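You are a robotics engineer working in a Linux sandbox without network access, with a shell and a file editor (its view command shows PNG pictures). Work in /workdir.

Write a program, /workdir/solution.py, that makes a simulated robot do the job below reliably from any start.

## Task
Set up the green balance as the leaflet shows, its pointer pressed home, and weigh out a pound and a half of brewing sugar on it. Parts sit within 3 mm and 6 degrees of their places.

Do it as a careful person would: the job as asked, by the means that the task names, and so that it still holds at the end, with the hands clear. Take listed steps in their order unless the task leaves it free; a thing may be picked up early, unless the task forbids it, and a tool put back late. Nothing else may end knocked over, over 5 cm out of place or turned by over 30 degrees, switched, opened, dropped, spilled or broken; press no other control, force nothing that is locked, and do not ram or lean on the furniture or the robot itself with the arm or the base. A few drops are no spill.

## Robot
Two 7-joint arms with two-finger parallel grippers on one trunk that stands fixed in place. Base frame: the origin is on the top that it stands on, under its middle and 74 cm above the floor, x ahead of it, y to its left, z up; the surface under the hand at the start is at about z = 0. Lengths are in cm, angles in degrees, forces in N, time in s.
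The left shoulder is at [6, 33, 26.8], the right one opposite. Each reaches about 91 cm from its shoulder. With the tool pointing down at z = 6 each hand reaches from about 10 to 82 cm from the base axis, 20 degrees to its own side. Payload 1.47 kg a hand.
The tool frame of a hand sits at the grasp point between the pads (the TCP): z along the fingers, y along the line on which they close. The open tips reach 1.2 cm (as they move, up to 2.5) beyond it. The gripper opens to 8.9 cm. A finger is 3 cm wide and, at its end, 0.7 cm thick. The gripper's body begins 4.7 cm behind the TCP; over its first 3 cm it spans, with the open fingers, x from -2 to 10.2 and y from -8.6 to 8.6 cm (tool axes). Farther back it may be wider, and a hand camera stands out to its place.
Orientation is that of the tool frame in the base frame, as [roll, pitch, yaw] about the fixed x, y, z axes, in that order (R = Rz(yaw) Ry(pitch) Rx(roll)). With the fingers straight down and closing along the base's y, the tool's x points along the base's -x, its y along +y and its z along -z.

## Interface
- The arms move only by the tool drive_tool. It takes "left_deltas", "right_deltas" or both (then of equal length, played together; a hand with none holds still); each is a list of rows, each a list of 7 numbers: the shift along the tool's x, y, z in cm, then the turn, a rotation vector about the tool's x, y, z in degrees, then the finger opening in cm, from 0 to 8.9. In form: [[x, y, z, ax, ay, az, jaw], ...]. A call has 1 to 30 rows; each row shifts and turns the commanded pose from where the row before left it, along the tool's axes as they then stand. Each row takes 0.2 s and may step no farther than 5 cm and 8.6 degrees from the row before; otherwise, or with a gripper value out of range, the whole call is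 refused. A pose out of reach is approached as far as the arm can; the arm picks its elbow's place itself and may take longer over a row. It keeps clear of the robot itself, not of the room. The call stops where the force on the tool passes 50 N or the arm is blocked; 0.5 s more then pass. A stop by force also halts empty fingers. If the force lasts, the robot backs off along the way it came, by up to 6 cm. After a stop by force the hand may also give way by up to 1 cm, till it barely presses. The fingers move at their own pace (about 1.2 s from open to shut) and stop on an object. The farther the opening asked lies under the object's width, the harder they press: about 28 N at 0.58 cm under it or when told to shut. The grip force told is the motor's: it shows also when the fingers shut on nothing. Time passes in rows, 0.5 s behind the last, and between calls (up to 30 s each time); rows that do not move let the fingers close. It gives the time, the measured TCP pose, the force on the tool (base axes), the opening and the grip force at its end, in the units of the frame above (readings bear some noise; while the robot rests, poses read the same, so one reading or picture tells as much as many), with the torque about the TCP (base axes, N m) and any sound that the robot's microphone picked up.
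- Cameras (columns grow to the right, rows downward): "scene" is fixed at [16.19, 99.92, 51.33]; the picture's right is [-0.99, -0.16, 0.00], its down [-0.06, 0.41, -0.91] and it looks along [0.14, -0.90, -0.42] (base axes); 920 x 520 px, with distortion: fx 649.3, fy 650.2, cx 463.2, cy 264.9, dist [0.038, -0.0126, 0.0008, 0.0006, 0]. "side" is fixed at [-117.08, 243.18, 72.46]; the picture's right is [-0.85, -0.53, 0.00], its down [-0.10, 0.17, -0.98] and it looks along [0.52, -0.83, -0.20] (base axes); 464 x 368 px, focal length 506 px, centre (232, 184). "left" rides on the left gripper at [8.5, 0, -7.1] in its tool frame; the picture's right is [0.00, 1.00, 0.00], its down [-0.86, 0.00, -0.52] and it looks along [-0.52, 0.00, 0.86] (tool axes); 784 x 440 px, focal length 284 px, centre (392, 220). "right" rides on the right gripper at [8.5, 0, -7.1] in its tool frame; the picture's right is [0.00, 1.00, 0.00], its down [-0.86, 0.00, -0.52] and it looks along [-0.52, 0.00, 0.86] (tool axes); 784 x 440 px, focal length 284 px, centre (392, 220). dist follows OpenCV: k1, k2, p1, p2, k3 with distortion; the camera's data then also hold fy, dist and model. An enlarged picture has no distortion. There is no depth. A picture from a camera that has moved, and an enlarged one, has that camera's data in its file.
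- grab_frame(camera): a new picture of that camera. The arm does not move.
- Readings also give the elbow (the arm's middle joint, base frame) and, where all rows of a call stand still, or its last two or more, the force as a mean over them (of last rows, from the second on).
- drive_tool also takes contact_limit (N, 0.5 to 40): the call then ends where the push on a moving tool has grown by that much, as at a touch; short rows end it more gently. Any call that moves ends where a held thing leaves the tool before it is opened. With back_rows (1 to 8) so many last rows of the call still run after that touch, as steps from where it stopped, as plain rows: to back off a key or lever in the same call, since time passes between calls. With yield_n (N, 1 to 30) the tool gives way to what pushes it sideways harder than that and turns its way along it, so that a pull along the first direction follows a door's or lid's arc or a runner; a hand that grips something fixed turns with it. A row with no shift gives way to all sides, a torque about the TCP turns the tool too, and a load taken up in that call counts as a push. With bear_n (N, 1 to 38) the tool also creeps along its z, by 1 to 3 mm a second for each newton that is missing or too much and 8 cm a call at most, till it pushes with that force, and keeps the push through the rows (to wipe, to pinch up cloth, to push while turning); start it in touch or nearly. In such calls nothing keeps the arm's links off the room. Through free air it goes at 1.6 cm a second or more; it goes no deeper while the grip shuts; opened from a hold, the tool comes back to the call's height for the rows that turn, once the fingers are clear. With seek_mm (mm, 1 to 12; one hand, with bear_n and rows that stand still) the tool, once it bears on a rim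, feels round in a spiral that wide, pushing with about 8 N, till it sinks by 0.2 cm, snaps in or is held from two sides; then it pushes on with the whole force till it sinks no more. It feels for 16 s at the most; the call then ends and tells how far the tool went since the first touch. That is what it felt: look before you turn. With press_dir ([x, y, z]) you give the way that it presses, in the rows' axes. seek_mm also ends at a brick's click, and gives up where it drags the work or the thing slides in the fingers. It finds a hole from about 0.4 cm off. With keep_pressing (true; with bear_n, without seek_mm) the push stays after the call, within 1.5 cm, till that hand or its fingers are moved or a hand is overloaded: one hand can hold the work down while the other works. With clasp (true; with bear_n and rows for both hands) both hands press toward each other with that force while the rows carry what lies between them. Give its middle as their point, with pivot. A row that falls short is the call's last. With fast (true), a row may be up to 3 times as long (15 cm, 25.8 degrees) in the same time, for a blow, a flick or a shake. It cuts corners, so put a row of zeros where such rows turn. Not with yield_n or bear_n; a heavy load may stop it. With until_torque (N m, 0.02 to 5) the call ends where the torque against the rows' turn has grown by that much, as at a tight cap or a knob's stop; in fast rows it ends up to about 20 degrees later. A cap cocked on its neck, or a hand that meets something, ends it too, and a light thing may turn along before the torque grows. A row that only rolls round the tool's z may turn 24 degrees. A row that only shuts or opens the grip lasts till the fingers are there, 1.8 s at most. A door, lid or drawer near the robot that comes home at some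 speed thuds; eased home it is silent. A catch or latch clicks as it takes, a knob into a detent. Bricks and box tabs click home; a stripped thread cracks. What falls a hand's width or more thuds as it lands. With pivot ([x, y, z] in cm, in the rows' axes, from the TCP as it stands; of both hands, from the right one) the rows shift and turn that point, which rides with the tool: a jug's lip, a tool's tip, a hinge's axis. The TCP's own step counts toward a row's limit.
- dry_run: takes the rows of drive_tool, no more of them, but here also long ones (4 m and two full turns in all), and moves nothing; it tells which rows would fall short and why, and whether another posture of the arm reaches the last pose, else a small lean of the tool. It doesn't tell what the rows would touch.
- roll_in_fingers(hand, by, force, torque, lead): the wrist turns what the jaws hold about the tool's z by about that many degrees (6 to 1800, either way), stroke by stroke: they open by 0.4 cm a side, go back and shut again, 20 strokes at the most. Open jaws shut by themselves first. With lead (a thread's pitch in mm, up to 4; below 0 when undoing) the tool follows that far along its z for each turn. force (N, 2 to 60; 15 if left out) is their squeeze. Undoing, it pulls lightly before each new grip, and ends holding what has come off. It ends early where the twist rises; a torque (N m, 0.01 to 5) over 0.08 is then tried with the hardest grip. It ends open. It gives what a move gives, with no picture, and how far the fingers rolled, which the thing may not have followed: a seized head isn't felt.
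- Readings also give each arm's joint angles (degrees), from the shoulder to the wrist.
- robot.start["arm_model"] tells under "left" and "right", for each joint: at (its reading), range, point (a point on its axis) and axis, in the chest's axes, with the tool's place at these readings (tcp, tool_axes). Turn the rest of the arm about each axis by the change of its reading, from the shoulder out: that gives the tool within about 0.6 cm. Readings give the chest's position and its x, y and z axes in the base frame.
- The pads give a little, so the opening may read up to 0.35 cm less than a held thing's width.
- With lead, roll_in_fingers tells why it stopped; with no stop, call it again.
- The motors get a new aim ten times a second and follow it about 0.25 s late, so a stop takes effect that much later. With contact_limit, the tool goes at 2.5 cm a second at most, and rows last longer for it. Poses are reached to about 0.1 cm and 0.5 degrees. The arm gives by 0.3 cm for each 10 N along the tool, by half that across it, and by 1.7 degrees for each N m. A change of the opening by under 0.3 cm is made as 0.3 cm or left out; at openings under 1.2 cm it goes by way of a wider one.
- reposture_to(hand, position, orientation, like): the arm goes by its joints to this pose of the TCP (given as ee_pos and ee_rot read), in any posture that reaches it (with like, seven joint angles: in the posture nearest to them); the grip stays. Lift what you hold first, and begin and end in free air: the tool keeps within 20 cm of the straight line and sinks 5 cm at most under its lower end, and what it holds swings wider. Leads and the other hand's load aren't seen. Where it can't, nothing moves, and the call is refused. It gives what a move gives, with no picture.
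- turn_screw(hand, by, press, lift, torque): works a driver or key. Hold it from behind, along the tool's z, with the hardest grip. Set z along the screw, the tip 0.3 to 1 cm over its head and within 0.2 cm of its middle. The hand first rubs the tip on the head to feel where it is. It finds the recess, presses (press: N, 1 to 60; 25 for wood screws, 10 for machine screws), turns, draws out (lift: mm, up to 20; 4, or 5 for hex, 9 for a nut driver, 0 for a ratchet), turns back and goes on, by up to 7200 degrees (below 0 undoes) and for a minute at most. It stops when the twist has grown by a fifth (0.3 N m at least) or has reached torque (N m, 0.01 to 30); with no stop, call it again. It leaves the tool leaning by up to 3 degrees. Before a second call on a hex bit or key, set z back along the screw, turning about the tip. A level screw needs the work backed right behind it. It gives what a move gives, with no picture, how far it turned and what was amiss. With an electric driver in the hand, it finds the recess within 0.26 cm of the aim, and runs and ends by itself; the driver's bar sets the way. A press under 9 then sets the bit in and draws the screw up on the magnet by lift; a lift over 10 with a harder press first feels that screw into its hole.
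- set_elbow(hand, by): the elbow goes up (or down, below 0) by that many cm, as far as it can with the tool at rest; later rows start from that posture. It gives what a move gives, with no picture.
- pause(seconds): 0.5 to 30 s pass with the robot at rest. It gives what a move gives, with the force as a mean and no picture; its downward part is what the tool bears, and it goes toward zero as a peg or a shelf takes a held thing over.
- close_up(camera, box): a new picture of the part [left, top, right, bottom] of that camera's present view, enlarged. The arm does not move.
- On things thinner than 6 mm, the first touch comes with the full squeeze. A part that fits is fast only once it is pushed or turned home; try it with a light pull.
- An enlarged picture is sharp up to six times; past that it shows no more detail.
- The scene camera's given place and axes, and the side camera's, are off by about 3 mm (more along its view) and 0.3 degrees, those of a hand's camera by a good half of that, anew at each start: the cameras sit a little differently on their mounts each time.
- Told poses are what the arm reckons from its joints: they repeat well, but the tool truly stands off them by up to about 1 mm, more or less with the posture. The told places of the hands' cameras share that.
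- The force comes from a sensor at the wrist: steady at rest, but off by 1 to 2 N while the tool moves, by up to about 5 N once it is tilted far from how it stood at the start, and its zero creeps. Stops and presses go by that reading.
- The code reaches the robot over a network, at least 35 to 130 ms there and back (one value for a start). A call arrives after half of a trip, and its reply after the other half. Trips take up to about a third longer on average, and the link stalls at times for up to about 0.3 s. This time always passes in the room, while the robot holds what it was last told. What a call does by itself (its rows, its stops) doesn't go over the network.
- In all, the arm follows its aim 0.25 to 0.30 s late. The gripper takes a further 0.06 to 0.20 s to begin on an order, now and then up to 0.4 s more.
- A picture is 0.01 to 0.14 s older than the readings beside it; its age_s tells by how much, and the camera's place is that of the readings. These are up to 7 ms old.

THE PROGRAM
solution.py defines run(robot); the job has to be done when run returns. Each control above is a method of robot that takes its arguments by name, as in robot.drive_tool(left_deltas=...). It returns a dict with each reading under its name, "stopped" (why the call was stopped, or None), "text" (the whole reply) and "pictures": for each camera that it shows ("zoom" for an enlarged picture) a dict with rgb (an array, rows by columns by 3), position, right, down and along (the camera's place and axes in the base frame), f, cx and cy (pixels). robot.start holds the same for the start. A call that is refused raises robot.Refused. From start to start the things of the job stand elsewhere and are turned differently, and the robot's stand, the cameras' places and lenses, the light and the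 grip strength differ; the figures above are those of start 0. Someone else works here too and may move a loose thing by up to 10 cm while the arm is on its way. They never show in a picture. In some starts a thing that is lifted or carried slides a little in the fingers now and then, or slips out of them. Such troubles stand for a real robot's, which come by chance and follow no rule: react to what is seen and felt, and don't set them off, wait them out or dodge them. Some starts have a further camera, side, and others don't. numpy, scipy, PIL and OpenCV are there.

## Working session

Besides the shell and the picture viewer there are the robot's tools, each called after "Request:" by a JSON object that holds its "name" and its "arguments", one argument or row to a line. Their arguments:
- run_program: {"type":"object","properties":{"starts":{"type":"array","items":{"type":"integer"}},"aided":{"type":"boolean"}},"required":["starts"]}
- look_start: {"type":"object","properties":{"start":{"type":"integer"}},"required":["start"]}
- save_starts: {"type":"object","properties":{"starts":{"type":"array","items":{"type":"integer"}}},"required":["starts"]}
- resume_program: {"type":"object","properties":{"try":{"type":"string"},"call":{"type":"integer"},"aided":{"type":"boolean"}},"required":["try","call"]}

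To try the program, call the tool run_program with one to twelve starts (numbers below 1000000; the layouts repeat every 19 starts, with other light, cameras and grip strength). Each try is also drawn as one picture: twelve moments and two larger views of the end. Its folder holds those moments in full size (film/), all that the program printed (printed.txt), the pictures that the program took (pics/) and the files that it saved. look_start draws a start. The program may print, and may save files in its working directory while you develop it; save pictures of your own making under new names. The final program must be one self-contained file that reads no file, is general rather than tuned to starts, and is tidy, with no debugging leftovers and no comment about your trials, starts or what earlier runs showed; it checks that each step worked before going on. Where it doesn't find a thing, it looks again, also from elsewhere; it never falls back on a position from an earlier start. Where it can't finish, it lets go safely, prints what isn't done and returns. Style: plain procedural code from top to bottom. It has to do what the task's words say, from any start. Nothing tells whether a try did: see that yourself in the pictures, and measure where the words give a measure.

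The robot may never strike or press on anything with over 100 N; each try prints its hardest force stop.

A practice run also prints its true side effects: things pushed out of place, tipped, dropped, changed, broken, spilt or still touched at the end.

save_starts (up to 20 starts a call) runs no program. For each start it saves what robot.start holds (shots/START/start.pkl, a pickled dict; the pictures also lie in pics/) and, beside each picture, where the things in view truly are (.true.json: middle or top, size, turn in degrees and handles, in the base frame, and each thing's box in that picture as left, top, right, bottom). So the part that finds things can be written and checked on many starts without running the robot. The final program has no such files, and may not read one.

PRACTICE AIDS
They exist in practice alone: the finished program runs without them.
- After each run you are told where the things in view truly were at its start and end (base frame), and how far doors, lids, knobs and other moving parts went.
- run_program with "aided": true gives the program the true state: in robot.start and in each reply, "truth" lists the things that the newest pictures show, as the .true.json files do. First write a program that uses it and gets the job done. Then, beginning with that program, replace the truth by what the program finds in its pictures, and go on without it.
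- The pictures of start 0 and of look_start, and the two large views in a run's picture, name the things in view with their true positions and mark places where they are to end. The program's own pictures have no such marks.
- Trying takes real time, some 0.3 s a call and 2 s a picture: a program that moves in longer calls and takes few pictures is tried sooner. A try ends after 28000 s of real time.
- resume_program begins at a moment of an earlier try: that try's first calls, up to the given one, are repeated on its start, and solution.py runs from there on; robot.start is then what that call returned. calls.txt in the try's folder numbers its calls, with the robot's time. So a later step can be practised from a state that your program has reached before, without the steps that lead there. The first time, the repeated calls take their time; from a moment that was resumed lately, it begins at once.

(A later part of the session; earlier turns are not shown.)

Request:
{"name": "run_program", "arguments": {
  "starts": [57,50,55,56,52,45,53,39],
  "aided": true
}}

```text
start 57: the program ran to its end; ended at 776 s after 350 calls; force stops 0; side effects: none; picture: runs/012_start57/film.png
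truly, at the start (base frame, cm): scale plate middle [45.5, 12.5, 3.8], turned -90.0 degrees; round weight dish middle [22.9, 30.8, 1.8], turned 178.0 degrees; long brass pan middle [31.9, -20.8, 2.4], turned 92.0 degrees; one-pound weight middle [45.9, 39.0, 2.1], turned 12.0 degrees; half-pound weight middle [33.4, 45.4, 1.8], turned 142.0 degrees; half-pound brewing sugar pack middle [59.2, -27.3, 2.7], turned -27.0 degrees; half-pound brewing sugar pack middle [23.8, -30.4, 6.8], turned -35.0 degrees; half-pound brewing sugar pack middle [48.0, -14.7, 6.8], turned -109.0 degrees; red pointer middle [41.5, -8.5, 1.6], turned -121.0 degrees; weight spike middle [30.5, 15.0, 8.8], turned to -0.0 degrees (shut -5.0, open 5.0); balance beam middle [30.5, 5.0, 6.7], turned to 0.0 degrees (shut -4.0, open 4.0); pan cradle middle [30.5, -5.0, 8.5], turned to -0.0 degrees (shut -5.0, open 5.0); kitchen balance middle [30.5, 5.0, 5.3], turned -90.0 degrees; half-pound granulated sugar pack middle [47.5, -7.0, 5.7], turned -90.0 degrees; quarter-pound weight middle [47.0, 24.0, 1.8], turned -90.0 degrees; grey work board middle [35.5, 5.0, 1.1], turned -90.0 degrees
truly, at the end (base frame, cm): scale plate middle [33.3, 5.0, 11.3], turned -90.0 degrees; round weight dish middle [22.9, 30.8, 1.8], turned 178.0 degrees; long brass pan middle [31.9, -20.8, 2.4], turned 92.0 degrees; one-pound weight middle [45.9, 39.0, 2.1], turned 12.0 degrees; half-pound weight middle [33.4, 45.4, 1.8], turned 142.0 degrees; half-pound brewing sugar pack middle [59.2, -27.3, 2.7], turned -27.0 degrees; half-pound brewing sugar pack middle [23.8, -30.4, 6.8], turned -35.0 degrees; half-pound brewing sugar pack middle [48.0, -14.7, 6.8], turned -109.0 degrees; red pointer middle [41.5,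 -8.5, 1.6], turned -121.0 degrees; pan cradle middle [30.5, -5.0, 8.5], turned to -0.0 degrees (shut -5.0, open 5.0); weight spike middle [30.5, 15.0, 8.8], turned to -0.0 degrees (shut -5.0, open 5.0); quarter-pound weight middle [47.0, 24.0, 1.8], turned -90.0 degrees; half-pound granulated sugar pack middle [47.5, -7.0, 5.7], turned -90.0 degrees; balance beam middle [30.5, 5.0, 6.7], turned to 0.0 degrees (shut -4.0, open 4.0); kitchen balance middle [30.5, 5.0, 5.3], turned -90.0 degrees; grey work board middle [35.5, 5.0, 1.1], turned -90.0 degrees
truly, parts that move: weight spike turns from -5 (shut) to 5 (open) degrees: -0 at the start, -0 to -0 on the way, -0 at the end; balance beam turns from -4 (shut) to 4 (open) degrees: 0 at the start, 0 to 0 on the way, 0 at the end; pan cradle turns from -5 (shut) to 5 (open) degrees: -0 at the start, -0 to -0 on the way, -0 at the end
Not done: the pointer is not in its place, and the steps after it are left.

start 50: the program ran to its end; ended at 1431 s after 840 calls; force stops 0; side effects: none; picture: runs/012_start50/film.png
truly, at the start (base frame, cm): scale plate middle [45.5, 22.5, 3.8], turned -90.0 degrees; round weight dish middle [25.1, 36.4, 1.8], turned -4.0 degrees; long brass pan middle [21.9, -5.1, 2.4], turned 92.0 degrees; one-pound weight middle [27.5, 49.5, 2.1], turned -127.0 degrees; half-pound weight middle [41.9, 47.7, 1.9], turned 37.0 degrees; half-pound brewing sugar pack middle [39.1, -34.4, 2.7], turned 165.0 degrees; half-pound brewing sugar pack middle [25.7, -18.8, 6.8], turned -165.0 degrees; half-pound brewing sugar pack middle [39.2, -2.8, 6.8], turned -9.0 degrees; red pointer middle [50.0, 28.8, 1.7], turned 110.0 degrees; half-pound granulated sugar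 pack middle [47.5, 3.0, 5.7], turned -90.0 degrees; pan cradle middle [30.5, 5.0, 8.5], turned to -0.0 degrees (shut -5.0, open 5.0); weight spike middle [30.5, 25.0, 8.8], turned to -0.0 degrees (shut -5.0, open 5.0); balance leaflet middle [63.0, 15.8, 13.3], turned -90.0 degrees; balance beam middle [30.5, 15.0, 6.7], turned to 0.0 degrees (shut -4.0, open 4.0); quarter-pound weight middle [47.0, 34.0, 1.8], turned -90.0 degrees; grey work board middle [35.5, 15.0, 1.1], turned -90.0 degrees
truly, at the end (base frame, cm): scale plate middle [33.3, 15.0, 11.3], turned -90.0 degrees; round weight dish middle [30.5, 25.1, 9.8], turned -31.0 degrees; long brass pan middle [30.5, 5.0, 10.3], turned 90.0 degrees; one-pound weight middle [30.6, 24.9, 10.6], turned -172.0 degrees; half-pound weight middle [30.5, 24.9, 12.9], turned 0.0 degrees; half-pound brewing sugar pack middle [24.5, 5.0, 15.1], turned 0.0 degrees; half-pound brewing sugar pack middle [30.3, 5.0, 15.1], turned 180.0 degrees; half-pound brewing sugar pack middle [36.4, 4.9, 15.1], turned 0.0 degrees; red pointer middle [30.5, 15.0, 10.1], turned -81.0 degrees; pan cradle middle [30.5, 5.0, 8.4], turned to 0.4 degrees (shut -5.0, open 5.0); half-pound granulated sugar pack middle [47.5, 3.0, 5.7], turned -90.0 degrees; weight spike middle [30.5, 25.0, 8.8], turned to 0.4 degrees (shut -5.0, open 5.0); quarter-pound weight middle [47.0, 34.0, 1.8], turned -90.0 degrees; balance beam middle [30.5, 15.0, 6.7], turned to -0.4 degrees (shut -4.0, open 4.0); kitchen balance middle [30.5, 15.0, 5.3], turned -90.0 degrees; grey work board middle [35.5, 15.0, 1.1], turned -90.0 degrees
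truly, parts that move: pan cradle turns from -5 (shut) to 5 (open) degrees: -0 at the start, -4 to 4 on the way, 0.4 at the end; weight spike turns from -5 (shut) to 5 (open) degrees: -0 at the start, -4 to 4 on the way, 0.4 at the end; balance beam turns from -4 (shut) to 4 (open) degrees: 0 at the start, -4 to 4 on the way, -0.4 at the end
The balance is set up and the sugar weighed out.

start 55: the program ran to its end; ended at 1477 s after 910 calls; force stops 0; side effects: none; picture: runs/012_start55/film.png
truly, at the start (base frame, cm): scale plate middle [45.5, 17.5, 3.8], turned -90.0 degrees; round weight dish middle [26.5, 36.3, 1.8], turned 84.0 degrees; long brass pan middle [32.0, -18.3, 2.4], turned -103.0 degrees; one-pound weight middle [39.0, 32.5, 2.1], turned -90.0 degrees; half-pound weight middle [42.1, 40.9, 1.9], turned 120.0 degrees; half-pound brewing sugar pack middle [25.8, -29.2, 6.8], turned -74.0 degrees; half-pound brewing sugar pack middle [36.4, -37.9, 2.7], turned -35.0 degrees; half-pound brewing sugar pack middle [47.5, -11.5, 6.8], turned -90.0 degrees; red pointer middle [41.4, 15.8, 1.6], turned -82.0 degrees; weight spike middle [30.5, 20.0, 8.8], turned to -0.0 degrees (shut -5.0, open 5.0); half-pound granulated sugar pack middle [47.5, -2.0, 5.7], turned -90.0 degrees; pan cradle middle [30.5, 0.0, 8.5], turned to -0.0 degrees (shut -5.0, open 5.0); balance beam middle [30.5, 10.0, 6.7], turned to 0.0 degrees (shut -4.0, open 4.0); quarter-pound weight middle [47.0, 29.0, 1.8], turned -90.0 degrees; kitchen balance middle [30.5, 10.0, 5.3], turned -90.0 degrees; grey work board middle [35.5, 10.0, 1.1], turned -90.0 degrees
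truly, at the end (base frame, cm): scale plate middle [33.3, 10.0, 11.3], turned -90.0 degrees; round weight dish middle [30.5, 20.0, 9.8], turned 47.0 degrees; long brass pan middle [30.4, 0.1, 10.3], turned -90.0 degrees; one-pound weight middle [30.5, 20.0, 10.6], turned -116.0 degrees; half-pound weight middle [30.4, 20.1, 12.9], turned 79.0 degrees; half-pound brewing sugar pack middle [36.5, 0.0, 15.1], turned 0.0 degrees; half-pound brewing sugar pack middle [24.5, 0.1, 15.1], turned 0.0 degrees; half-pound brewing sugar pack middle [30.5, 0.1, 15.1], turned -90.0 degrees; red pointer middle [30.5, 10.0, 10.1], turned -98.0 degrees; pan cradle middle [30.5, 0.0, 8.4], turned to 0.3 degrees (shut -5.0, open 5.0); half-pound granulated sugar pack middle [47.5, -2.0, 5.7], turned -90.0 degrees; weight spike middle [30.5, 20.0, 8.8], turned to 0.3 degrees (shut -5.0, open 5.0); quarter-pound weight middle [47.0, 29.0, 1.8], turned -90.0 degrees; balance beam middle [30.5, 10.0, 6.7], turned to -0.3 degrees (shut -4.0, open 4.0); kitchen balance middle [30.5, 10.0, 5.3], turned -90.0 degrees; grey work board middle [35.5, 10.0, 1.1], turned -90.0 degrees
truly, parts that move: weight spike turns from -5 (shut) to 5 (open) degrees: -0 at the start, -4 to 2.8 on the way, 0.3 at the end; pan cradle turns from -5 (shut) to 5 (open) degrees: -0 at the start, -4 to 2.8 on the way, 0.3 at the end; balance beam turns from -4 (shut) to 4 (open) degrees: 0 at the start, -2.8 to 4 on the way, -0.3 at the end
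The balance is set up and the sugar weighed out.

start 56: the program ran to its end; ended at 2460 s after 1579 calls; force stops 0; side effects: none; picture: runs/012_start56/film.png
truly, at the start (base frame, cm): scale plate middle [45.5, 12.5, 3.8], turned -90.0 degrees; round weight dish middle [37.6, 41.7, 1.8], turned 79.0 degrees; long brass pan middle [26.2, -17.5, 2.4], turned 87.0 degrees; one-pound weight middle [28.8, 23.6, 2.1], turned 110.0 degrees; half-pound weight middle [26.1, 39.1, 1.9], turned -174.0 degrees; half-pound brewing sugar pack middle [29.7, -43.1, 2.7], turned 111.0 degrees; half-pound brewing sugar pack middle [40.9, -32.8, 6.8], turned 14.0 degrees; half-pound brewing sugar pack middle [47.5, -16.5, 6.8], turned -90.0 degrees; red pointer middle [40.3, -1.0, 1.6], turned -160.0 degrees; half-pound granulated sugar pack middle [47.5, -7.0, 5.7], turned -90.0 degrees; weight spike middle [30.5, 15.0, 8.8], turned to 0.0 degrees (shut -5.0, open 5.0); pan cradle middle [30.5, -5.0, 8.5], turned to 0.0 degrees (shut -5.0, open 5.0); balance beam middle [30.5, 5.0, 6.7], turned to -0.0 degrees (shut -4.0, open 4.0); kitchen balance middle [30.5, 5.0, 5.3], turned -90.0 degrees; quarter-pound weight middle [47.0, 24.0, 1.8], turned -90.0 degrees; grey work board middle [35.5, 5.0, 1.1], turned -90.0 degrees
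truly, at the end (base frame, cm): scale plate middle [33.5, 5.0, 11.3], turned -90.0 degrees; round weight dish middle [30.5, 15.1, 9.1], turned 30.0 degrees; long brass pan middle [30.5, -4.9, 11.1], turned 91.0 degrees; one-pound weight middle [30.5, 14.9, 9.8], turned 89.0 degrees; half-pound weight middle [30.4, 15.0, 12.1], turned 135.0 degrees; half-pound brewing sugar pack middle [30.6, -5.0, 15.9], turned 0.0 degrees; half-pound brewing sugar pack middle [30.7, 3.8, 15.5], turned 91.0 degrees; half-pound brewing sugar pack middle [42.4, 4.6, 4.2], turned 48.0 degrees; red pointer middle [30.5, 5.3, 10.1], turned 170.0 degrees; pan cradle middle [30.5, -5.0, 9.2], turned to -4.0 degrees (shut -5.0, open 5.0); half-pound granulated sugar pack middle [47.5, -7.0, 5.7], turned -90.0 degrees; quarter-pound weight middle [47.0, 24.0, 1.8], turned -90.0 degrees; weight spike middle [30.5, 15.0, 8.1], turned to -4.0 degrees (shut -5.0, open 5.0); balance beam middle [30.5, 5.0, 6.7], turned to 4.0 degrees (shut -4.0, open 4.0); kitchen balance middle [30.5, 5.0, 5.3], turned -90.0 degrees; grey work board middle [35.5, 5.0, 1.1], turned -90.0 degrees
truly, parts that move: weight spike turns from -5 (shut) to 5 (open) degrees: 0 at the start, -4 to 4 on the way, -4 at the end; pan cradle turns from -5 (shut) to 5 (open) degrees: 0 at the start, -4 to 4 on the way, -4 at the end; balance beam turns from -4 (shut) to 4 (open) degrees: -0 at the start, -4 to 4 on the way, 4 at the end
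Not done: the third pack of brewing sugar is not in its place, and the steps after it are left.

start 52: the program ran to its end; ended at 1551 s after 938 calls; force stops 0; side effects: none; picture: runs/012_start52/film.png
truly, at the start (base frame, cm): scale plate middle [45.5, 7.5, 3.8], turned -90.0 degrees; round weight dish middle [19.8, 29.3, 1.8], turned -39.0 degrees; long brass pan middle [23.0, -22.6, 2.4], turned -69.0 degrees; one-pound weight middle [31.7, 27.4, 2.1], turned 79.0 degrees; half-pound weight middle [35.0, 41.1, 1.6], turned 178.0 degrees; half-pound brewing sugar pack middle [41.1, -37.7, 6.8], turned 41.0 degrees; half-pound brewing sugar pack middle [31.6, -39.5, 6.8], turned -76.0 degrees; half-pound brewing sugar pack middle [46.1, -20.0, 6.8], turned -90.0 degrees; red pointer middle [48.4, 12.4, 1.6], turned 164.0 degrees; weight spike middle [30.5, 10.0, 8.8], turned to -0.0 degrees (shut -5.0, open 5.0); pan cradle middle [30.5, -10.0, 8.5], turned to -0.0 degrees (shut -5.0, open 5.0); half-pound granulated sugar pack middle [47.5, -12.0, 5.7], turned -90.0 degrees; balance beam middle [30.5, 0.0, 6.7], turned to 0.0 degrees (shut -4.0, open 4.0); quarter-pound weight middle [47.0, 19.0, 1.8], turned -90.0 degrees; kitchen balance middle [30.5, 0.0, 5.3], turned -90.0 degrees; grey work board middle [35.5, 0.0, 1.1], turned -90.0 degrees
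truly, at the end (base frame, cm): scale plate middle [33.3, 0.0, 11.3], turned -90.0 degrees; round weight dish middle [30.4, 10.0, 9.7], turned -110.0 degrees; long brass pan middle [30.5, -9.9, 10.5], turned -90.0 degrees; one-pound weight middle [30.5, 10.0, 10.5], turned 54.0 degrees; half-pound weight middle [30.5, 10.0, 12.7], turned 111.0 degrees; half-pound brewing sugar pack middle [36.4, -9.9, 15.3], turned 90.0 degrees; half-pound brewing sugar pack middle [30.6, -10.0, 15.3], turned 1.0 degrees; half-pound brewing sugar pack middle [24.6, -10.0, 15.3], turned 0.0 degrees; red pointer middle [30.5, 0.0, 10.1], turned -132.0 degrees; weight spike middle [30.5, 10.0, 8.7], turned to -0.4 degrees (shut -5.0, open 5.0); pan cradle middle [30.5, -10.0, 8.5], turned to -0.4 degrees (shut -5.0, open 5.0); quarter-pound weight middle [47.0, 19.0, 1.8], turned -90.0 degrees; half-pound granulated sugar pack middle [47.5, -12.0, 5.7], turned -90.0 degrees; balance beam middle [30.5, 0.0, 6.7], turned to 0.4 degrees (shut -4.0, open 4.0); kitchen balance middle [30.5, 0.0, 5.3], turned -90.0 degrees; grey work board middle [35.5, 0.0, 1.1], turned -90.0 degrees
truly, parts that move: weight spike turns from -5 (shut) to 5 (open) degrees: -0 at the start, -4 to 4 on the way, -0.4 at the end; pan cradle turns from -5 (shut) to 5 (open) degrees: -0 at the start, -4 to 4 on the way, -0.4 at the end; balance beam turns from -4 (shut) to 4 (open) degrees: 0 at the start, -4 to 4 on the way, 0.4 at the end
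The balance is set up and the sugar weighed out.

start 45: the program ran to its end; ended at 1189 s after 747 calls; force stops 0; side effects: none; picture: runs/012_start45/film.png
truly, at the start (base frame, cm): scale plate middle [45.5, 12.5, 3.8], turned -90.0 degrees; round weight dish middle [18.8, 23.4, 1.6], turned -82.0 degrees; long brass pan middle [25.0, -22.5, 2.4], turned -103.0 degrees; one-pound weight middle [31.1, 31.0, 2.1], turned 61.0 degrees; half-pound weight middle [28.8, 39.7, 1.9], turned 80.0 degrees; half-pound brewing sugar pack middle [28.5, -34.3, 6.8], turned 42.0 degrees; half-pound brewing sugar pack middle [45.6, -24.0, 6.8], turned 57.0 degrees; half-pound brewing sugar pack middle [47.5, -16.5, 6.8], turned -90.0 degrees; red pointer middle [39.0, 18.0, 1.6], turned -163.0 degrees; pan cradle middle [30.5, -5.0, 8.5], turned to -0.0 degrees (shut -5.0, open 5.0); weight spike middle [30.5, 15.0, 8.8], turned to -0.0 degrees (shut -5.0, open 5.0); half-pound granulated sugar pack middle [47.5, -7.0, 5.7], turned -90.0 degrees; balance beam middle [30.5, 5.0, 6.7], turned to 0.0 degrees (shut -4.0, open 4.0); quarter-pound weight middle [47.0, 24.0, 1.8], turned -90.0 degrees; kitchen balance middle [30.5, 5.0, 5.3], turned -90.0 degrees; grey work board middle [35.5, 5.0, 1.1], turned -90.0 degrees
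truly, at the end (base frame, cm): scale plate middle [33.3, 5.0, 11.3], turned -90.0 degrees; round weight dish middle [30.5, 15.0, 9.8], turned -78.0 degrees; long brass pan middle [30.4, -5.0, 10.3], turned -90.0 degrees; one-pound weight middle [30.5, 15.1, 10.6], turned 27.0 degrees; half-pound weight middle [30.5, 15.0, 12.9], turned 34.0 degrees; half-pound brewing sugar pack middle [36.5, -5.0, 15.1], turned 91.0 degrees; half-pound brewing sugar pack middle [30.6, -4.9, 15.1], turned 180.0 degrees; half-pound brewing sugar pack middle [24.5, -5.0, 15.1], turned -89.0 degrees; red pointer middle [30.5, 5.0, 10.1], turned -133.0 degrees; pan cradle middle [30.5, -5.0, 8.4], turned to 0.4 degrees (shut -5.0, open 5.0); weight spike middle [30.5, 15.0, 8.8], turned to 0.4 degrees (shut -5.0, open 5.0); quarter-pound weight middle [47.0, 24.0, 1.8], turned -90.0 degrees; half-pound granulated sugar pack middle [47.5, -7.0, 5.7], turned -90.0 degrees; balance beam middle [30.5, 5.0, 6.7], turned to -0.4 degrees (shut -4.0, open 4.0); kitchen balance middle [30.5, 5.0, 5.3], turned -90.0 degrees; grey work board middle [35.5, 5.0, 1.1], turned -90.0 degrees
truly, parts that move: pan cradle turns from -5 (shut) to 5 (open) degrees: -0 at the start, -4 to 4 on the way, 0.4 at the end; weight spike turns from -5 (shut) to 5 (open) degrees: -0 at the start, -4 to 4 on the way, 0.4 at the end; balance beam turns from -4 (shut) to 4 (open) degrees: 0 at the start, -4 to 4 on the way, -0.4 at the end
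The balance is set up and the sugar weighed out.

start 53: the program ran to its end; ended at 1054 s after 626 calls; force stops 0; side effects: none; picture: runs/012_start53/film.png
truly, at the start (base frame, cm): scale plate middle [45.5, 17.5, 3.8], turned -90.0 degrees; round weight dish middle [27.0, 42.7, 1.8], turned 114.0 degrees; long brass pan middle [18.4, -2.8, 2.2], turned -8.0 degrees; one-pound weight middle [48.7, 36.3, 2.1], turned 122.0 degrees; half-pound weight middle [37.9, 49.1, 1.9], turned -41.0 degrees; half-pound brewing sugar pack middle [26.2, -22.5, 6.8], turned -76.0 degrees; half-pound brewing sugar pack middle [48.1, -18.9, 6.8], turned -167.0 degrees; half-pound brewing sugar pack middle [37.9, -11.3, 6.8], turned -2.0 degrees; red pointer middle [49.0, 10.2, 1.6], turned -56.0 degrees; pan cradle middle [30.5, 0.0, 8.5], turned to 0.0 degrees (shut -5.0, open 5.0); half-pound granulated sugar pack middle [47.5, -2.0, 5.7], turned -90.0 degrees; balance beam middle [30.5, 10.0, 6.7], turned to -0.0 degrees (shut -4.0, open 4.0); kitchen balance middle [30.5, 10.0, 5.3], turned -90.0 degrees; grey work board middle [35.5, 10.0, 1.1], turned -90.0 degrees; weight spike middle [30.5, 20.0, 8.8], turned to 0.0 degrees (shut -5.0, open 5.0); balance leaflet middle [62.5, 10.0, 13.3], turned -90.0 degrees
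truly, at the end (base frame, cm): scale plate middle [33.1, 10.0, 11.3], turned -90.0 degrees; round weight dish middle [30.5, 20.0, 9.1], turned 61.0 degrees; long brass pan middle [25.7, 10.6, 9.6], turned -63.0 degrees; one-pound weight middle [48.7, 36.3, 2.1], turned 122.0 degrees; half-pound weight middle [37.9, 49.1, 1.9], turned -41.0 degrees; half-pound brewing sugar pack middle [26.2, -22.5, 6.8], turned -76.0 degrees; half-pound brewing sugar pack middle [48.1, -18.9, 6.8], turned -167.0 degrees; half-pound brewing sugar pack middle [37.9, -11.3, 6.8], turned -2.0 degrees; red pointer middle [30.5, 10.2, 10.1], turned -86.0 degrees; pan cradle middle [30.5, 0.0, 9.2], turned to -4.0 degrees (shut -5.0, open 5.0); half-pound granulated sugar pack middle [47.5, -2.0, 5.7], turned -90.0 degrees; quarter-pound weight middle [47.0, 29.0, 1.8], turned -90.0 degrees; weight spike middle [30.5, 20.0, 8.1], turned to -4.0 degrees (shut -5.0, open 5.0); balance beam middle [30.5, 10.0, 6.7], turned to 4.0 degrees (shut -4.0, open 4.0); kitchen balance middle [30.5, 10.0, 5.3], turned -90.0 degrees; grey work board middle [35.5, 10.0, 1.1], turned -90.0 degrees
truly, parts that move: pan cradle turns from -5 (shut) to 5 (open) degrees: 0 at the start, -4 to 4 on the way, -4 at the end; balance beam turns from -4 (shut) to 4 (open) degrees: -0 at the start, -4 to 4 on the way, 4 at the end; weight spike turns from -5 (shut) to 5 (open) degrees: 0 at the start, -4 to 4 on the way, -4 at the end
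Not done: the pan is not in its place, and the steps after it are left.

start 39: the program ran to its end; ended at 1298 s after 763 calls; force stops 0; side effects: none; picture: runs/012_start39/film.png
truly, at the start (base frame, cm): scale plate middle [45.5, 12.5, 3.8], turned -90.0 degrees; round weight dish middle [21.9, 34.3, 1.8], turned 68.0 degrees; long brass pan middle [30.4, -17.9, 2.4], turned 91.0 degrees; one-pound weight middle [42.3, 44.5, 2.1], turned 171.0 degrees; half-pound weight middle [35.3, 37.8, 1.9], turned -179.0 degrees; half-pound brewing sugar pack middle [23.2, -26.2, 6.8], turned 75.0 degrees; half-pound brewing sugar pack middle [33.0, -31.8, 6.8], turned 10.0 degrees; half-pound brewing sugar pack middle [47.5, -16.5, 6.8], turned -90.0 degrees; red pointer middle [41.2, -10.8, 1.6], turned 59.0 degrees; weight spike middle [30.5, 15.0, 8.8], turned to 0.0 degrees (shut -5.0, open 5.0); half-pound granulated sugar pack middle [47.5, -7.0, 5.7], turned -90.0 degrees; pan cradle middle [30.5, -5.0, 8.5], turned to 0.0 degrees (shut -5.0, open 5.0); balance beam middle [30.5, 5.0, 6.7], turned to -0.0 degrees (shut -4.0, open 4.0); kitchen balance middle [30.5, 5.0, 5.3], turned -90.0 degrees; quarter-pound weight middle [47.0, 24.0, 1.8], turned -90.0 degrees; grey work board middle [35.5, 5.0, 1.1], turned -90.0 degrees
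truly, at the end (base frame, cm): scale plate middle [33.3, 5.0, 11.3], turned -90.0 degrees; round weight dish middle [30.5, 15.0, 9.8], turned 24.0 degrees; long brass pan middle [30.5, -5.0, 10.3], turned 90.0 degrees; one-pound weight middle [30.5, 15.1, 10.6], turned 117.0 degrees; half-pound weight middle [30.5, 15.0, 12.9], turned 134.0 degrees; half-pound brewing sugar pack middle [24.6, -5.0, 15.1], turned 91.0 degrees; half-pound brewing sugar pack middle [36.5, -5.0, 15.1], turned 90.0 degrees; half-pound brewing sugar pack middle [30.5, -4.9, 15.1], turned -89.0 degrees; red pointer middle [30.5, 5.0, 10.1], turned 115.0 degrees; pan cradle middle [30.5, -5.0, 8.4], turned to 0.5 degrees (shut -5.0, open 5.0); weight spike middle [30.5, 15.0, 8.8], turned to 0.5 degrees (shut -5.0, open 5.0); quarter-pound weight middle [47.0, 24.0, 1.8], turned -90.0 degrees; half-pound granulated sugar pack middle [47.5, -7.0, 5.7], turned -90.0 degrees; balance beam middle [30.5, 5.0, 6.7], turned to -0.5 degrees (shut -4.0, open 4.0); kitchen balance middle [30.5, 5.0, 5.3], turned -90.0 degrees; grey work board middle [35.5, 5.0, 1.1], turned -90.0 degrees
truly, parts that move: weight spike turns from -5 (shut) to 5 (open) degrees: 0 at the start, -4 to 4 on the way, 0.5 at the end; pan cradle turns from -5 (shut) to 5 (open) degrees: 0 at the start, -4 to 4 on the way, 0.5 at the end; balance beam turns from -4 (shut) to 4 (open) degrees: -0 at the start, -4 to 4 on the way, -0.5 at the end
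The balance is set up and the sugar weighed out.
```

```bash
cd /workdir/runs; grep -c REFUSED 012*/log.txt; grep -h REFUSED 012*/log.txt | cut -c1-260 | head -8; grep -h "real\|RSTOP" 012*/log.txt | cut -c1-160; echo; awk '/== scale/,/xxx/' 012_start57/log.txt | cut -c1-200 | head -24; echo;  awk '/== weight dish/,/xxx/' 012_start53/log.txt | cut -c1-220 | head -40
```

```text
012_start39/log.txt:0
012_start45/log.txt:0
012_start50/log.txt:0
012_start52/log.txt:0
012_start53/log.txt:1
012_start55/log.txt:0
012_start56/log.txt:0
012_start57/log.txt:0
[283] REFUSED reposture_to left [57.08 46.16 21.  ] it found no way there; nothing moved
[763] real 1248 cpu 108 repostures 380
[747] real 1189 cpu 103 repostures 354
[684]    RSTOP right [42.22, -19.55, 34.97] stopped (right hand): the held thing left the tool; the commanded pose is now the measured one thud
[840] real 1313 cpu 109 repostures 432
[938] real 1416 cpu 136 repostures 444
[539]    RSTOP right [24.1, 4.26, 20.76] stopped (right hand): the held thing left the tool; the commanded pose is now the measured one None
[626] real 1063 cpu 130 repostures 317
[910] real 1340 cpu 127 repostures 469
[866]    RSTOP right [30.46, -4.99, 35.12] stopped (right hand): the held thing left the tool; the commanded pose is now the measured one None
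[1579] real 2324 cpu 237 repostures 648
[350] real 993 cpu 342 repostures 206

[186] == scale plate True t=328
[202]  search pointer [41.6  -8.93  1.63] tilt 90 yaw 148 sup [0.76 0.61] err [ 0.1  -0.43  0.03] true tilt 89 yaw -121.0 1s
[203]  plan pointer 2s None
[203]  plan pointer 5s None
[203]  plan pointer 3s None
[203]  plan pointer 3s None
[203]  plan pointer 3s None
[213]  search pointer [41.59 -8.93  1.63] tilt 90 yaw 148 sup [0.74 0.61] err [ 0.09 -0.43  0.03] true tilt 89 yaw -121.0 2s
[214]  plan pointer 3s None
[214]  plan pointer 6s None
[214]  plan pointer 4s None
[214]  plan pointer 4s None
[214]  plan pointer 6s None
[224]  search pointer [41.61 -8.95  1.63] tilt 90 yaw 148 sup [0.76 0.62] err [ 0.11 -0.45  0.03] true tilt 89 yaw -121.0 1s
[225]  plan pointer 2s None
[225]  plan pointer 5s None
[225]  plan pointer 4s None
[225]  plan pointer 4s None
[225]  plan pointer 3s None
[235]  search pointer [41.6  -8.96  1.63] tilt 90 yaw 148 sup [0.77 0.61] err [ 0.1  -0.46  0.03] true tilt 89 yaw -121.0 2s
[236]  plan pointer 3s None
[236]  plan pointer 7s None
[236]  plan pointer 4s None
[236]  plan pointer 5s None

[440] == weight dish True t=746
[454]  search pan [18.68 -2.88  2.42] tilt 8 yaw 82 sup [0.09 0.66] err [ 0.28 -0.08  0.22] true tilt 9 yaw -8.0 3s
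[456]  plan pan 0s right cost 1.6 w 7.4 open 8.9 pick [18.37 -3.17  4.43] lean 14@-131 cam 83 place [30.59 -0.06 13.13] lean 10@-180 cam 0 goal [30.86 -0.06  9.6 ] in [0. 0. 4.] up [-4. -4.  1.]
[466]  pick False 0.02 [-0.    0.06  0.  ] w 8.89 0.0
[480]  search pan [12.59  1.66  1.5 ] tilt 0 yaw -121 sup [0.55 0.41] err [ 0.09  0.06 -0.5 ] true tilt 3 yaw -31.0 2s
[490]  search pan [12.83  1.64  2.1 ] tilt 2 yaw 59 sup [0.54 0.62] err [0.33 0.04 0.1 ] true tilt 3 yaw -31.0 3s
[492]  plan pan 4s right cost 6.2 w 0.4 open 2.6 pick [11.69  6.68  4.35] lean 9@69 cam 59 place [34.67  3.45 13.35] lean 10@0 cam 0 goal [30.86 -0.06  9.6 ] in [0. 0. 4.] up [ 4. -4.  1.]
[493]    FELL SHORT right [47.38  1.6  38.9 ] lean 20@-0 cam 180 allow a turn about the tool's z of: [320.0, -40.0] chest position: [0.01, 0.01, 26.81] chest axes: [[1.0, 0.0, 0.0], [0.0, 1.0, 0.0], [0.0, 0.0, 1.0]]
[494]  pick False  [] w 2.57 0.1
[506]  search pan [12.85  1.65  2.13] tilt 2 yaw 59 sup [0.52 0.63] err [0.35 0.05 0.13] true tilt 3 yaw -31.0 3s
[508]  plan pan 4s right cost 5.9 w 0.4 open 2.6 pick [11.71  6.68  4.4 ] lean 9@67 cam 59 place [34.67  3.45 13.35] lean 10@0 cam 0 goal [30.86 -0.06  9.6 ] in [0. 0. 4.] up [ 4. -4.  1.]
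[509]    FELL SHORT right [47.37  1.58 38.84] lean 20@-0 cam 180 allow a turn about the tool's z of: [320.0, -40.0] chest position: [0.01, 0.01, 26.81] chest axes: [[1.0, 0.0, 0.0], [0.0, 1.0, 0.0], [0.0, 0.0, 1.0]]
[510]  pick False  [] w 2.61 0.0
[522]  search pan [12.83  1.64  2.06] tilt 2 yaw 59 sup [0.54 0.6 ] err [0.33 0.04 0.06] true tilt 3 yaw -31.0 3s
[524]  plan pan 4s right cost 5.7 w 7.4 open 8.9 pick [14.83  5.08  4.11] lean 19@62 cam 59 place [34.9  -0.05 13.06] lean 20@0 cam 0 goal [30.86 -0.06  9.6 ] in [0. 0. 4.] up [ 5. -0.  1.]
[537]  pick True 0.55 [-0.03  0.05  0.  ] w 7.41 16.1
[539]    RSTOP right [24.1, 4.26, 20.76] stopped (right hand): the held thing left the tool; the commanded pose is now the measured one None
[539]  put_down FAILED
[555]  search pan None sup [0.  0.3] TRUE [([25.7, 10.6, 9.6], 50)] 2s
[584]  search pan None sup [0.   0.18]  4s
[595]  search pan None sup [0.   0.25] TRUE [([25.7, 10.6, 9.6], 50)] 2s
[624]  search pan None sup [0.   0.13]  4s
[624] == pan False t=1044
[626] arm left [ -13   21   48  -47  -50 -138   54  -52  -35 -174] [ 26  50  57 122  35  33 158 132 118 163]
[626] arm right [ -17  -36   43   10  -59  -22   20  -11   43 -176] [ 27 -19  57  70  47  66 163  59 130  73]
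[626] real 1063 cpu 130 repostures 317
```

```bash
cd /workdir/runs; awk '1;/== scale/{exit}' 012_start57/log.txt | cut -c1-190; echo;  awk '/== half/,/xxx/' 012_start56/log.txt | cut -c1-210 | head -60
```

```text
[6] balance True [30.58  4.6  -0.  ] 0.53 0.53 0.53 0.53 0.53 0.53 {'left': array([1.06, 1.  , 0.94]), 'right': array([1.01, 1.  , 0.97])}
[41] cal right [ 0.22 -0.01 -0.15] [ 0.01  0.11 -0.04] skew [ 0.07 -0.39 -0.  ] yaw -0.02 0.60
[73] cal left [ 0.16 -0.11 -0.13] [-0.23 -0.13 -0.13] skew [ 0.09 -0.4   0.  ] yaw 0.02 0.61
[73] walls [array([-0. ,  1. ,  0. , 63.5])]
[73]  search pan [ 32.06 -21.04   2.4 ] tilt 0 yaw -178 sup [0.71 0.61]  5s
[73]  search first pack o [ 23.86 -30.85   6.8 ] tilt 0 yaw -35 sup [0.69 0.65]  4s
[73]  search second pack  [ 48.09 -15.09   6.8 ] tilt 0 yaw 72 sup [0.6  0.54]  5s
[73]  search third pack o [ 59.42 -27.79   2.55] tilt 90 yaw -28 sup [0.64 0.59]  5s
[73]  search pack of gran [47.62 -7.43  5.7 ] tilt 0 yaw 90 sup [0.66 0.58]  3s
[73]  search weight dish [23.26 30.08  1.75] tilt 0 yaw 91 sup [0.69 0.36]  5s
[73]  search one-pound we [46.06 38.63  2.15] tilt 0 yaw -89 sup [0.84 0.76]  6s
[73]  search half-pound w [33.52 45.03  1.49] tilt 11 yaw -107 sup [0.39 0.59]  7s
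[73]  search quarter-poun [47.15 23.62  1.75] tilt 0 yaw -28 sup [0.92 0.84]  6s
[73]  search scale plate [45.71 12.08  3.83] tilt 2 yaw -0 sup [0.45 0.78]  6s
[73]  search pointer [41.57 -8.94  1.63] tilt 90 yaw 147 sup [0.69 0.59]  2s
[84]  search scale plate [45.62 12.09  3.82] tilt 1 yaw 180 sup [0.17 0.84] err [ 0.12 -0.41  0.02] true tilt 0 yaw -90.0 2s
[86]  plan scale plate 0s left cost 0.0 w 0.4 open 2.6 pick [45.6 12.1  6.2] lean 1@144 cam -90 place [33.38  4.61 13.68] lean 0@-84 cam -90 goal [33.38  4.61  8.4 ] in [0. 0. 4.] up [0. 0. 
[99]  pick True 0.83 [0.01 0.   0.  ] w 0.39 25.6
[105]  hold 0.55 0.52 0.84 0.83 shift [-0.01  0.   -0.06] [0.  0.  0.2] err [ 0.05 -0.4   0.12] true tilt 0 yaw -90.0
[109]    STOP left [33.29, 4.97, 13.77] F [0.0, -0.2, 0.9] w 0.39 row 16 (left changed by as much as was asked; th  
[109]  lower short 0.16 of 1.20 F [0.0, -0.2, 0.9] off [-0.   -0.02]
[125]  seat_error 1.08 0.62 0.57 0.56 0.79 0.79 [ 0.02  0.02 -0.54] [33.39  4.63 10.76] tilt 3 yaw 0 err [ 0.09 -0.37 -0.54] true tilt 0 yaw -90.0
[135]  search scale plate [33.39  4.6  11.3 ] tilt 0 yaw 0 sup [0.16 0.78] err [ 0.09 -0.4   0.  ] true tilt 0 yaw -90.0 2s
[137]  plan scale plate 0s left cost 0.0 w 0.4 open 2.6 pick [33.4   4.6  13.68] lean 0@-19 cam 90 place [33.38  4.61 13.68] lean 0@91 cam 90 goal [33.38  4.61  8.4 ] in [0. 0. 4.] up [0. 0.
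[155]  pick True 0.91 [ 0.03 -0.01  0.  ] w 0.39 24.9
[160]  hold 0.63 0.53 0.89 0.90 shift [ 0.09  0.01 -0.17] [ 0.  -0.7  0.1] err [ 0.1  -0.43  0.07] true tilt 0 yaw -90.0
[164]    STOP left [33.3, 4.91, 13.64] F [0.2, -0.1, 0.7] w 0.39 row 15 (left changed by as much as was asked; th  
[164]  lower short 0.14 of 1.20 F [0.2, -0.1, 0.7] off [0.02 0.01]
[186]  seat_error 1.08 0.64 0.55 0.57 0.80 0.80 [-0.01  0.03 -0.54] [33.37  4.64 10.76] tilt 3 yaw -0 err [ 0.07 -0.36 -0.54] true tilt 0 yaw -90.0
[186] == scale plate True t=328

[781] == half-pound weight True t=1284
[795]  search first pack o [ 47.55 -16.28   6.8 ] tilt 0 yaw 180 sup [0.82 0.71] err [0.05 0.22 0.  ] true tilt 0 yaw -90.0 2s
[797]  plan first pack o 0s right cost 0.0 w 5.3 open 7.5 pick [ 47.55 -16.28  11.23] lean 0@-73 cam 90 place [36.58 -4.76 20.33] lean 0@29 cam 90 goal [36.58 -4.76 10.  ] in [0. 0. 4.] up [0. 0. 4.]
[810]  pick True 0.81 [0.03 0.07 0.  ] w 5.29 16.2
[815]  hold 0.26 0.21 0.69 0.70 shift [0.02 0.01 0.87] [-0.4  0.5  0.6] err [0.12 0.24 0.2 ] true tilt 1 yaw -90.0
[819]    STOP right [36.48, -4.98, 21.43] F [-0.3, 0.2, -2.0] w 5.29 row 20 (right changed by as much as was asked; t  
[819]  lower short 0.23 of 2.60 F [-0.3, 0.2, -2.0] off [-0.03 -0.02]
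[835]  seat_error 0.10 0.24 0.24 0.36 0.48 0.49 [-0.04  0.05 -0.12] [36.54 -4.71 15.78] tilt 2 yaw 1 err [ 0.04  0.29 -0.12] true tilt 0 yaw -89.0
[835] == first pack of brewing sugar True t=1366
[848]  search second pack  [ 40.94 -32.57   6.8 ] tilt 0 yaw 15 sup [0.82 0.75] err [0.04 0.23 0.  ] true tilt 0 yaw 14.0 2s
[850]  plan second pack  0s right cost 0.1 w 5.3 open 7.5 pick [ 40.94 -32.57  11.23] lean 0@-161 cam 105 place [30.58 -4.77 20.33] lean 0@0 cam -180 goal [30.58 -4.77 10.  ] in [0. 0. 4.] up [0. 0. 4.]
[862]  pick True 0.83 [0.03 0.06 0.  ] w 5.29 17.2
[866]    RSTOP right [30.46, -4.99, 35.12] stopped (right hand): the held thing left the tool; the commanded pose is now the measured one None
[866]  put_down FAILED
[867]     right [30.45, -4.98, 35.12] F [0.1, -0.1, -0.1] w 6.24  thud 
[883]  search second pack  [ 29.6  -42.87   2.55] tilt 90 yaw -69 sup [0.67 0.64] err [-0.1   0.23 -0.15] true tilt 90 yaw 111.0 2s
[884]  plan second pack  0s None
[885]  plan second pack  0s right cost 0.0 w 5.3 open 7.5 pick [ 30.94 -46.32   3.28] lean 0@-142 cam 111 place [ 30.94 -46.32  23.28] lean 0@-142 cam 111 goal [ 27.47 -37.37  22.55] in [0. 0. 4.] up [0. 0. 4.]
[886]  plan second pack  0s right cost 4.1 w 5.3 open 7.5 pick [ 30.05 -44.04   3.24] lean 20@-69 cam -69 place [ 40.28 -42.16   7.15] lean 70@120 cam -60 goal [ 40.63 -42.75   0.  ] in [0. 0. 4.] up [0. 0. 4.]
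[905]  pick True 0.76 [0.14 0.14 0.  ] w 5.32 15.8
[913]  hold 0.16 0.00 0.76 0.66 shift [-0.1   0.02 -0.29] [ 0.1 -0.6  0.1] err [-0.01  0.32 -0.04] true tilt 0 yaw -60.0
[917]  lower short -0.05 of 0.60 F [-1.1, 0.5, -2.1] off [-0.03  0.  ]
[939]  search second pack  [ 40.61 -42.83   5.9 ] tilt 0 yaw 120 sup [0.75 0.66] err [0.01 0.27 0.  ] true tilt 0 yaw -60.0 2s
[941]  plan second pack  0s right cost 0.0 w 5.3 open 7.5 pick [ 40.61 -42.83  10.33] lean 0@-75 cam 120 place [30.58 -4.77 20.33] lean 0@-62 cam -180 goal [30.58 -4.77 10.  ] in [0. 0. 4.] up [0. 0. 4.]
[952]  pick True 0.79 [0.06 0.04 0.  ] w 5.32 16.6
[958]    STOP right [30.45, -5.09, 28.22] F [-0.3, 0.2, 0.1] w 5.32 row 16 (right changed by as much as was asked; t  
[960]  hold 0.20 0.12 0.70 0.70 shift [0.07 0.01 0.05] [ 0.  -0.1 -0.2] err [-0.02  0.25 -0.06] true tilt 0 yaw 0.0
[961]    STOP right [30.46, -5.11, 28.22] F [-0.8, 0.4, -1.0] w 5.32 row 2 (right changed by as much as was asked; th  
[964]  hold 0.20 0.13 0.71 0.70 shift [-0.02  0.01  0.02] [ 0.  -0.   0.1] err [ 0.02  0.23 -0.05] true tilt 0 yaw 0.0
[965]    STOP right [30.49, -4.99, 28.23] F [-0.2, 0.1, -2.0] w 5.32 row 3 (right changed by as much as was asked; th  
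[968]  hold 0.20 0.12 0.72 0.71 shift [ 0.01 -0.01  0.02] [-0.   0.1 -0. ] err [-0.06  0.27 -0.08] true tilt 0 yaw 0.0
[969]    STOP right [30.5, -5.01, 28.22] F [0.1, 0.3, -2.5] w 5.32 row 3 (right changed by as much as was asked; th  
[972]  hold 0.20 0.13 0.71 0.71 shift [-0.   -0.02 -0.05] [-0.1 -0.  -0.1] err [-0.06  0.23  0.01] true tilt 0 yaw 0.0
[973]    STOP right [30.54, -4.98, 28.23] F [-0.2, 0.4, -2.5] w 5.32 row 3 (right changed by as much as was asked; th  
[976]  hold 0.20 0.12 0.70 0.70 shift [-0.01  0.02  0.  ] [0.  0.1 0.1] err [-0.08  0.21  0.03] true tilt 0 yaw 0.0
[977]    STOP right [30.48, -5.06, 28.23] F [-0.2, 0.2, -2.0] w 5.32 row 3 (right changed by as much as was asked; th  
[980]  hold 0.19 0.12 0.71 0.71 shift [-0.01 -0.02 -0.  ] [-0.1 -0.1 -0.1] err [-0.06  0.17 -0.03] true tilt 0 yaw 0.0
[981]    STOP right [30.53, -4.95, 28.23] F [-0.3, -0.2, -2.3] w 5.29 row 3 (right changed by as much as was asked; th  
[982]  put_down FAILED
[991]  hold 0.15 0.00 0.76 0.76 shift [-0.06  0.02 -0.14] [-0.1  0.1  0.2] err [0.02 0.32 0.12] true tilt 0 yaw -60.0
[995]  lower short 0.14 of 0.60 F [0.3, -0.1, 1.0] off [ 0.06 -0.02]
[1009]  search second pack  [ 40.6  -42.91   5.9 ] tilt 0 yaw 30 sup [0.75 0.67] err [0.   0.19 0.  ] true tilt 0 yaw -60.0 2s
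[1011]  plan second pack  0s right cost 0.0 w 5.3 open 7.5 pick [ 40.6  -42.91  10.33] lean 0@-47 cam 120 place [30.58 -4.77 20.33] lean 0@-177 cam -180 goal [30.58 -4.77 10.  ] in [0. 0. 4.] up [0. 0. 4.]
[1022]  pick True 0.80 [0.05 0.03 0.  ] w 5.29 16.4
[1028]    STOP right [30.52, -5.03, 28.18] F [-0.1, 0.2, -1.7] w 5.29 row 16 (right changed by as much as was asked; t  
[1030]  hold 0.18 0.13 0.72 0.70 shift [ 0.06 -0.   -0.01] [ 0. -0. -0.] err [-0.04  0.19 -0.05] true tilt 0 yaw 0.0
[1031]    STOP right [30.56, -5.03, 28.18] F [-0.3, 0.5, -1.7] w 5.29 row 2 (right changed by as much as was asked; th  
[1034]  hold 0.19 0.12 0.70 0.70 shift [-0.01  0.02  0.02] [-0.   0.   0.1] err [-0.03  0.17 -0.05] true tilt 0 yaw 0.0
[1035]    STOP right [30.6, -5.03, 28.18] F [-0.2, 0.4, -0.1] w 5.29 row 3 (right changed by as much as was asked; th  
[1038]  hold 0.20 0.14 0.71 0.72 shift [ 0.03 -0.02 -0.01] [-0.1 -0.  -0.1] err [-0.01  0.18 -0.04] true tilt 0 yaw 0.0
[1039]    STOP right [30.53, -5.01, 28.18] F [-0.2, 0.1, -1.3] w 5.29 row 3 (right changed by as much as was asked; th  
[1042]  hold 0.20 0.13 0.71 0.71 shift [-0.    0.01 -0.03] [ 0.1 -0.1  0.1] err [-0.03  0.23 -0.05] true tilt 0 yaw 0.0
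[1043]    STOP right [30.51, -5.02, 28.18] F [0.2, 0.3, -1.2] w 5.29 row 3 (right changed by as much as was asked; th  
[1046]  hold 0.19 0.13 0.71 0.71 shift [-0.04  0.01  0.02] [-0.  -0.   0.1] err [-0.07  0.25  0.03] true tilt 0 yaw 0.0
[1047]    STOP right [30.53, -5.06, 28.18] F [-0.4, 0.2, -1.4] w 5.29 row 3 (right changed by as much as was asked; th  
[1050]  hold 0.20 0.13 0.71 0.70 shift [ 0.01  0.03 -0.  ] [-0.   0.   0.1] err [-0.03  0.21 -0.05] true tilt 0 yaw 0.0
[1051]    STOP right [30.53, -5.04, 28.16] F [0.1, 0.5, -2.1] w 5.29 row 3 (right changed by as much as was asked; th  
[1052]  put_down FAILED
[1061]  hold 0.15 0.00 0.64 0.65 shift [-0.07 -0.05  0.35] [ 0.5  0.3 -0.4] err [0.12 0.28 0.11] true tilt 0 yaw -60.0
[1065]    STOP right [40.45, -43.02, 10.87] F [-0.3, 0.2, -2.3] w 5.29 row 12 (right changed by as much as was asked; t  
```

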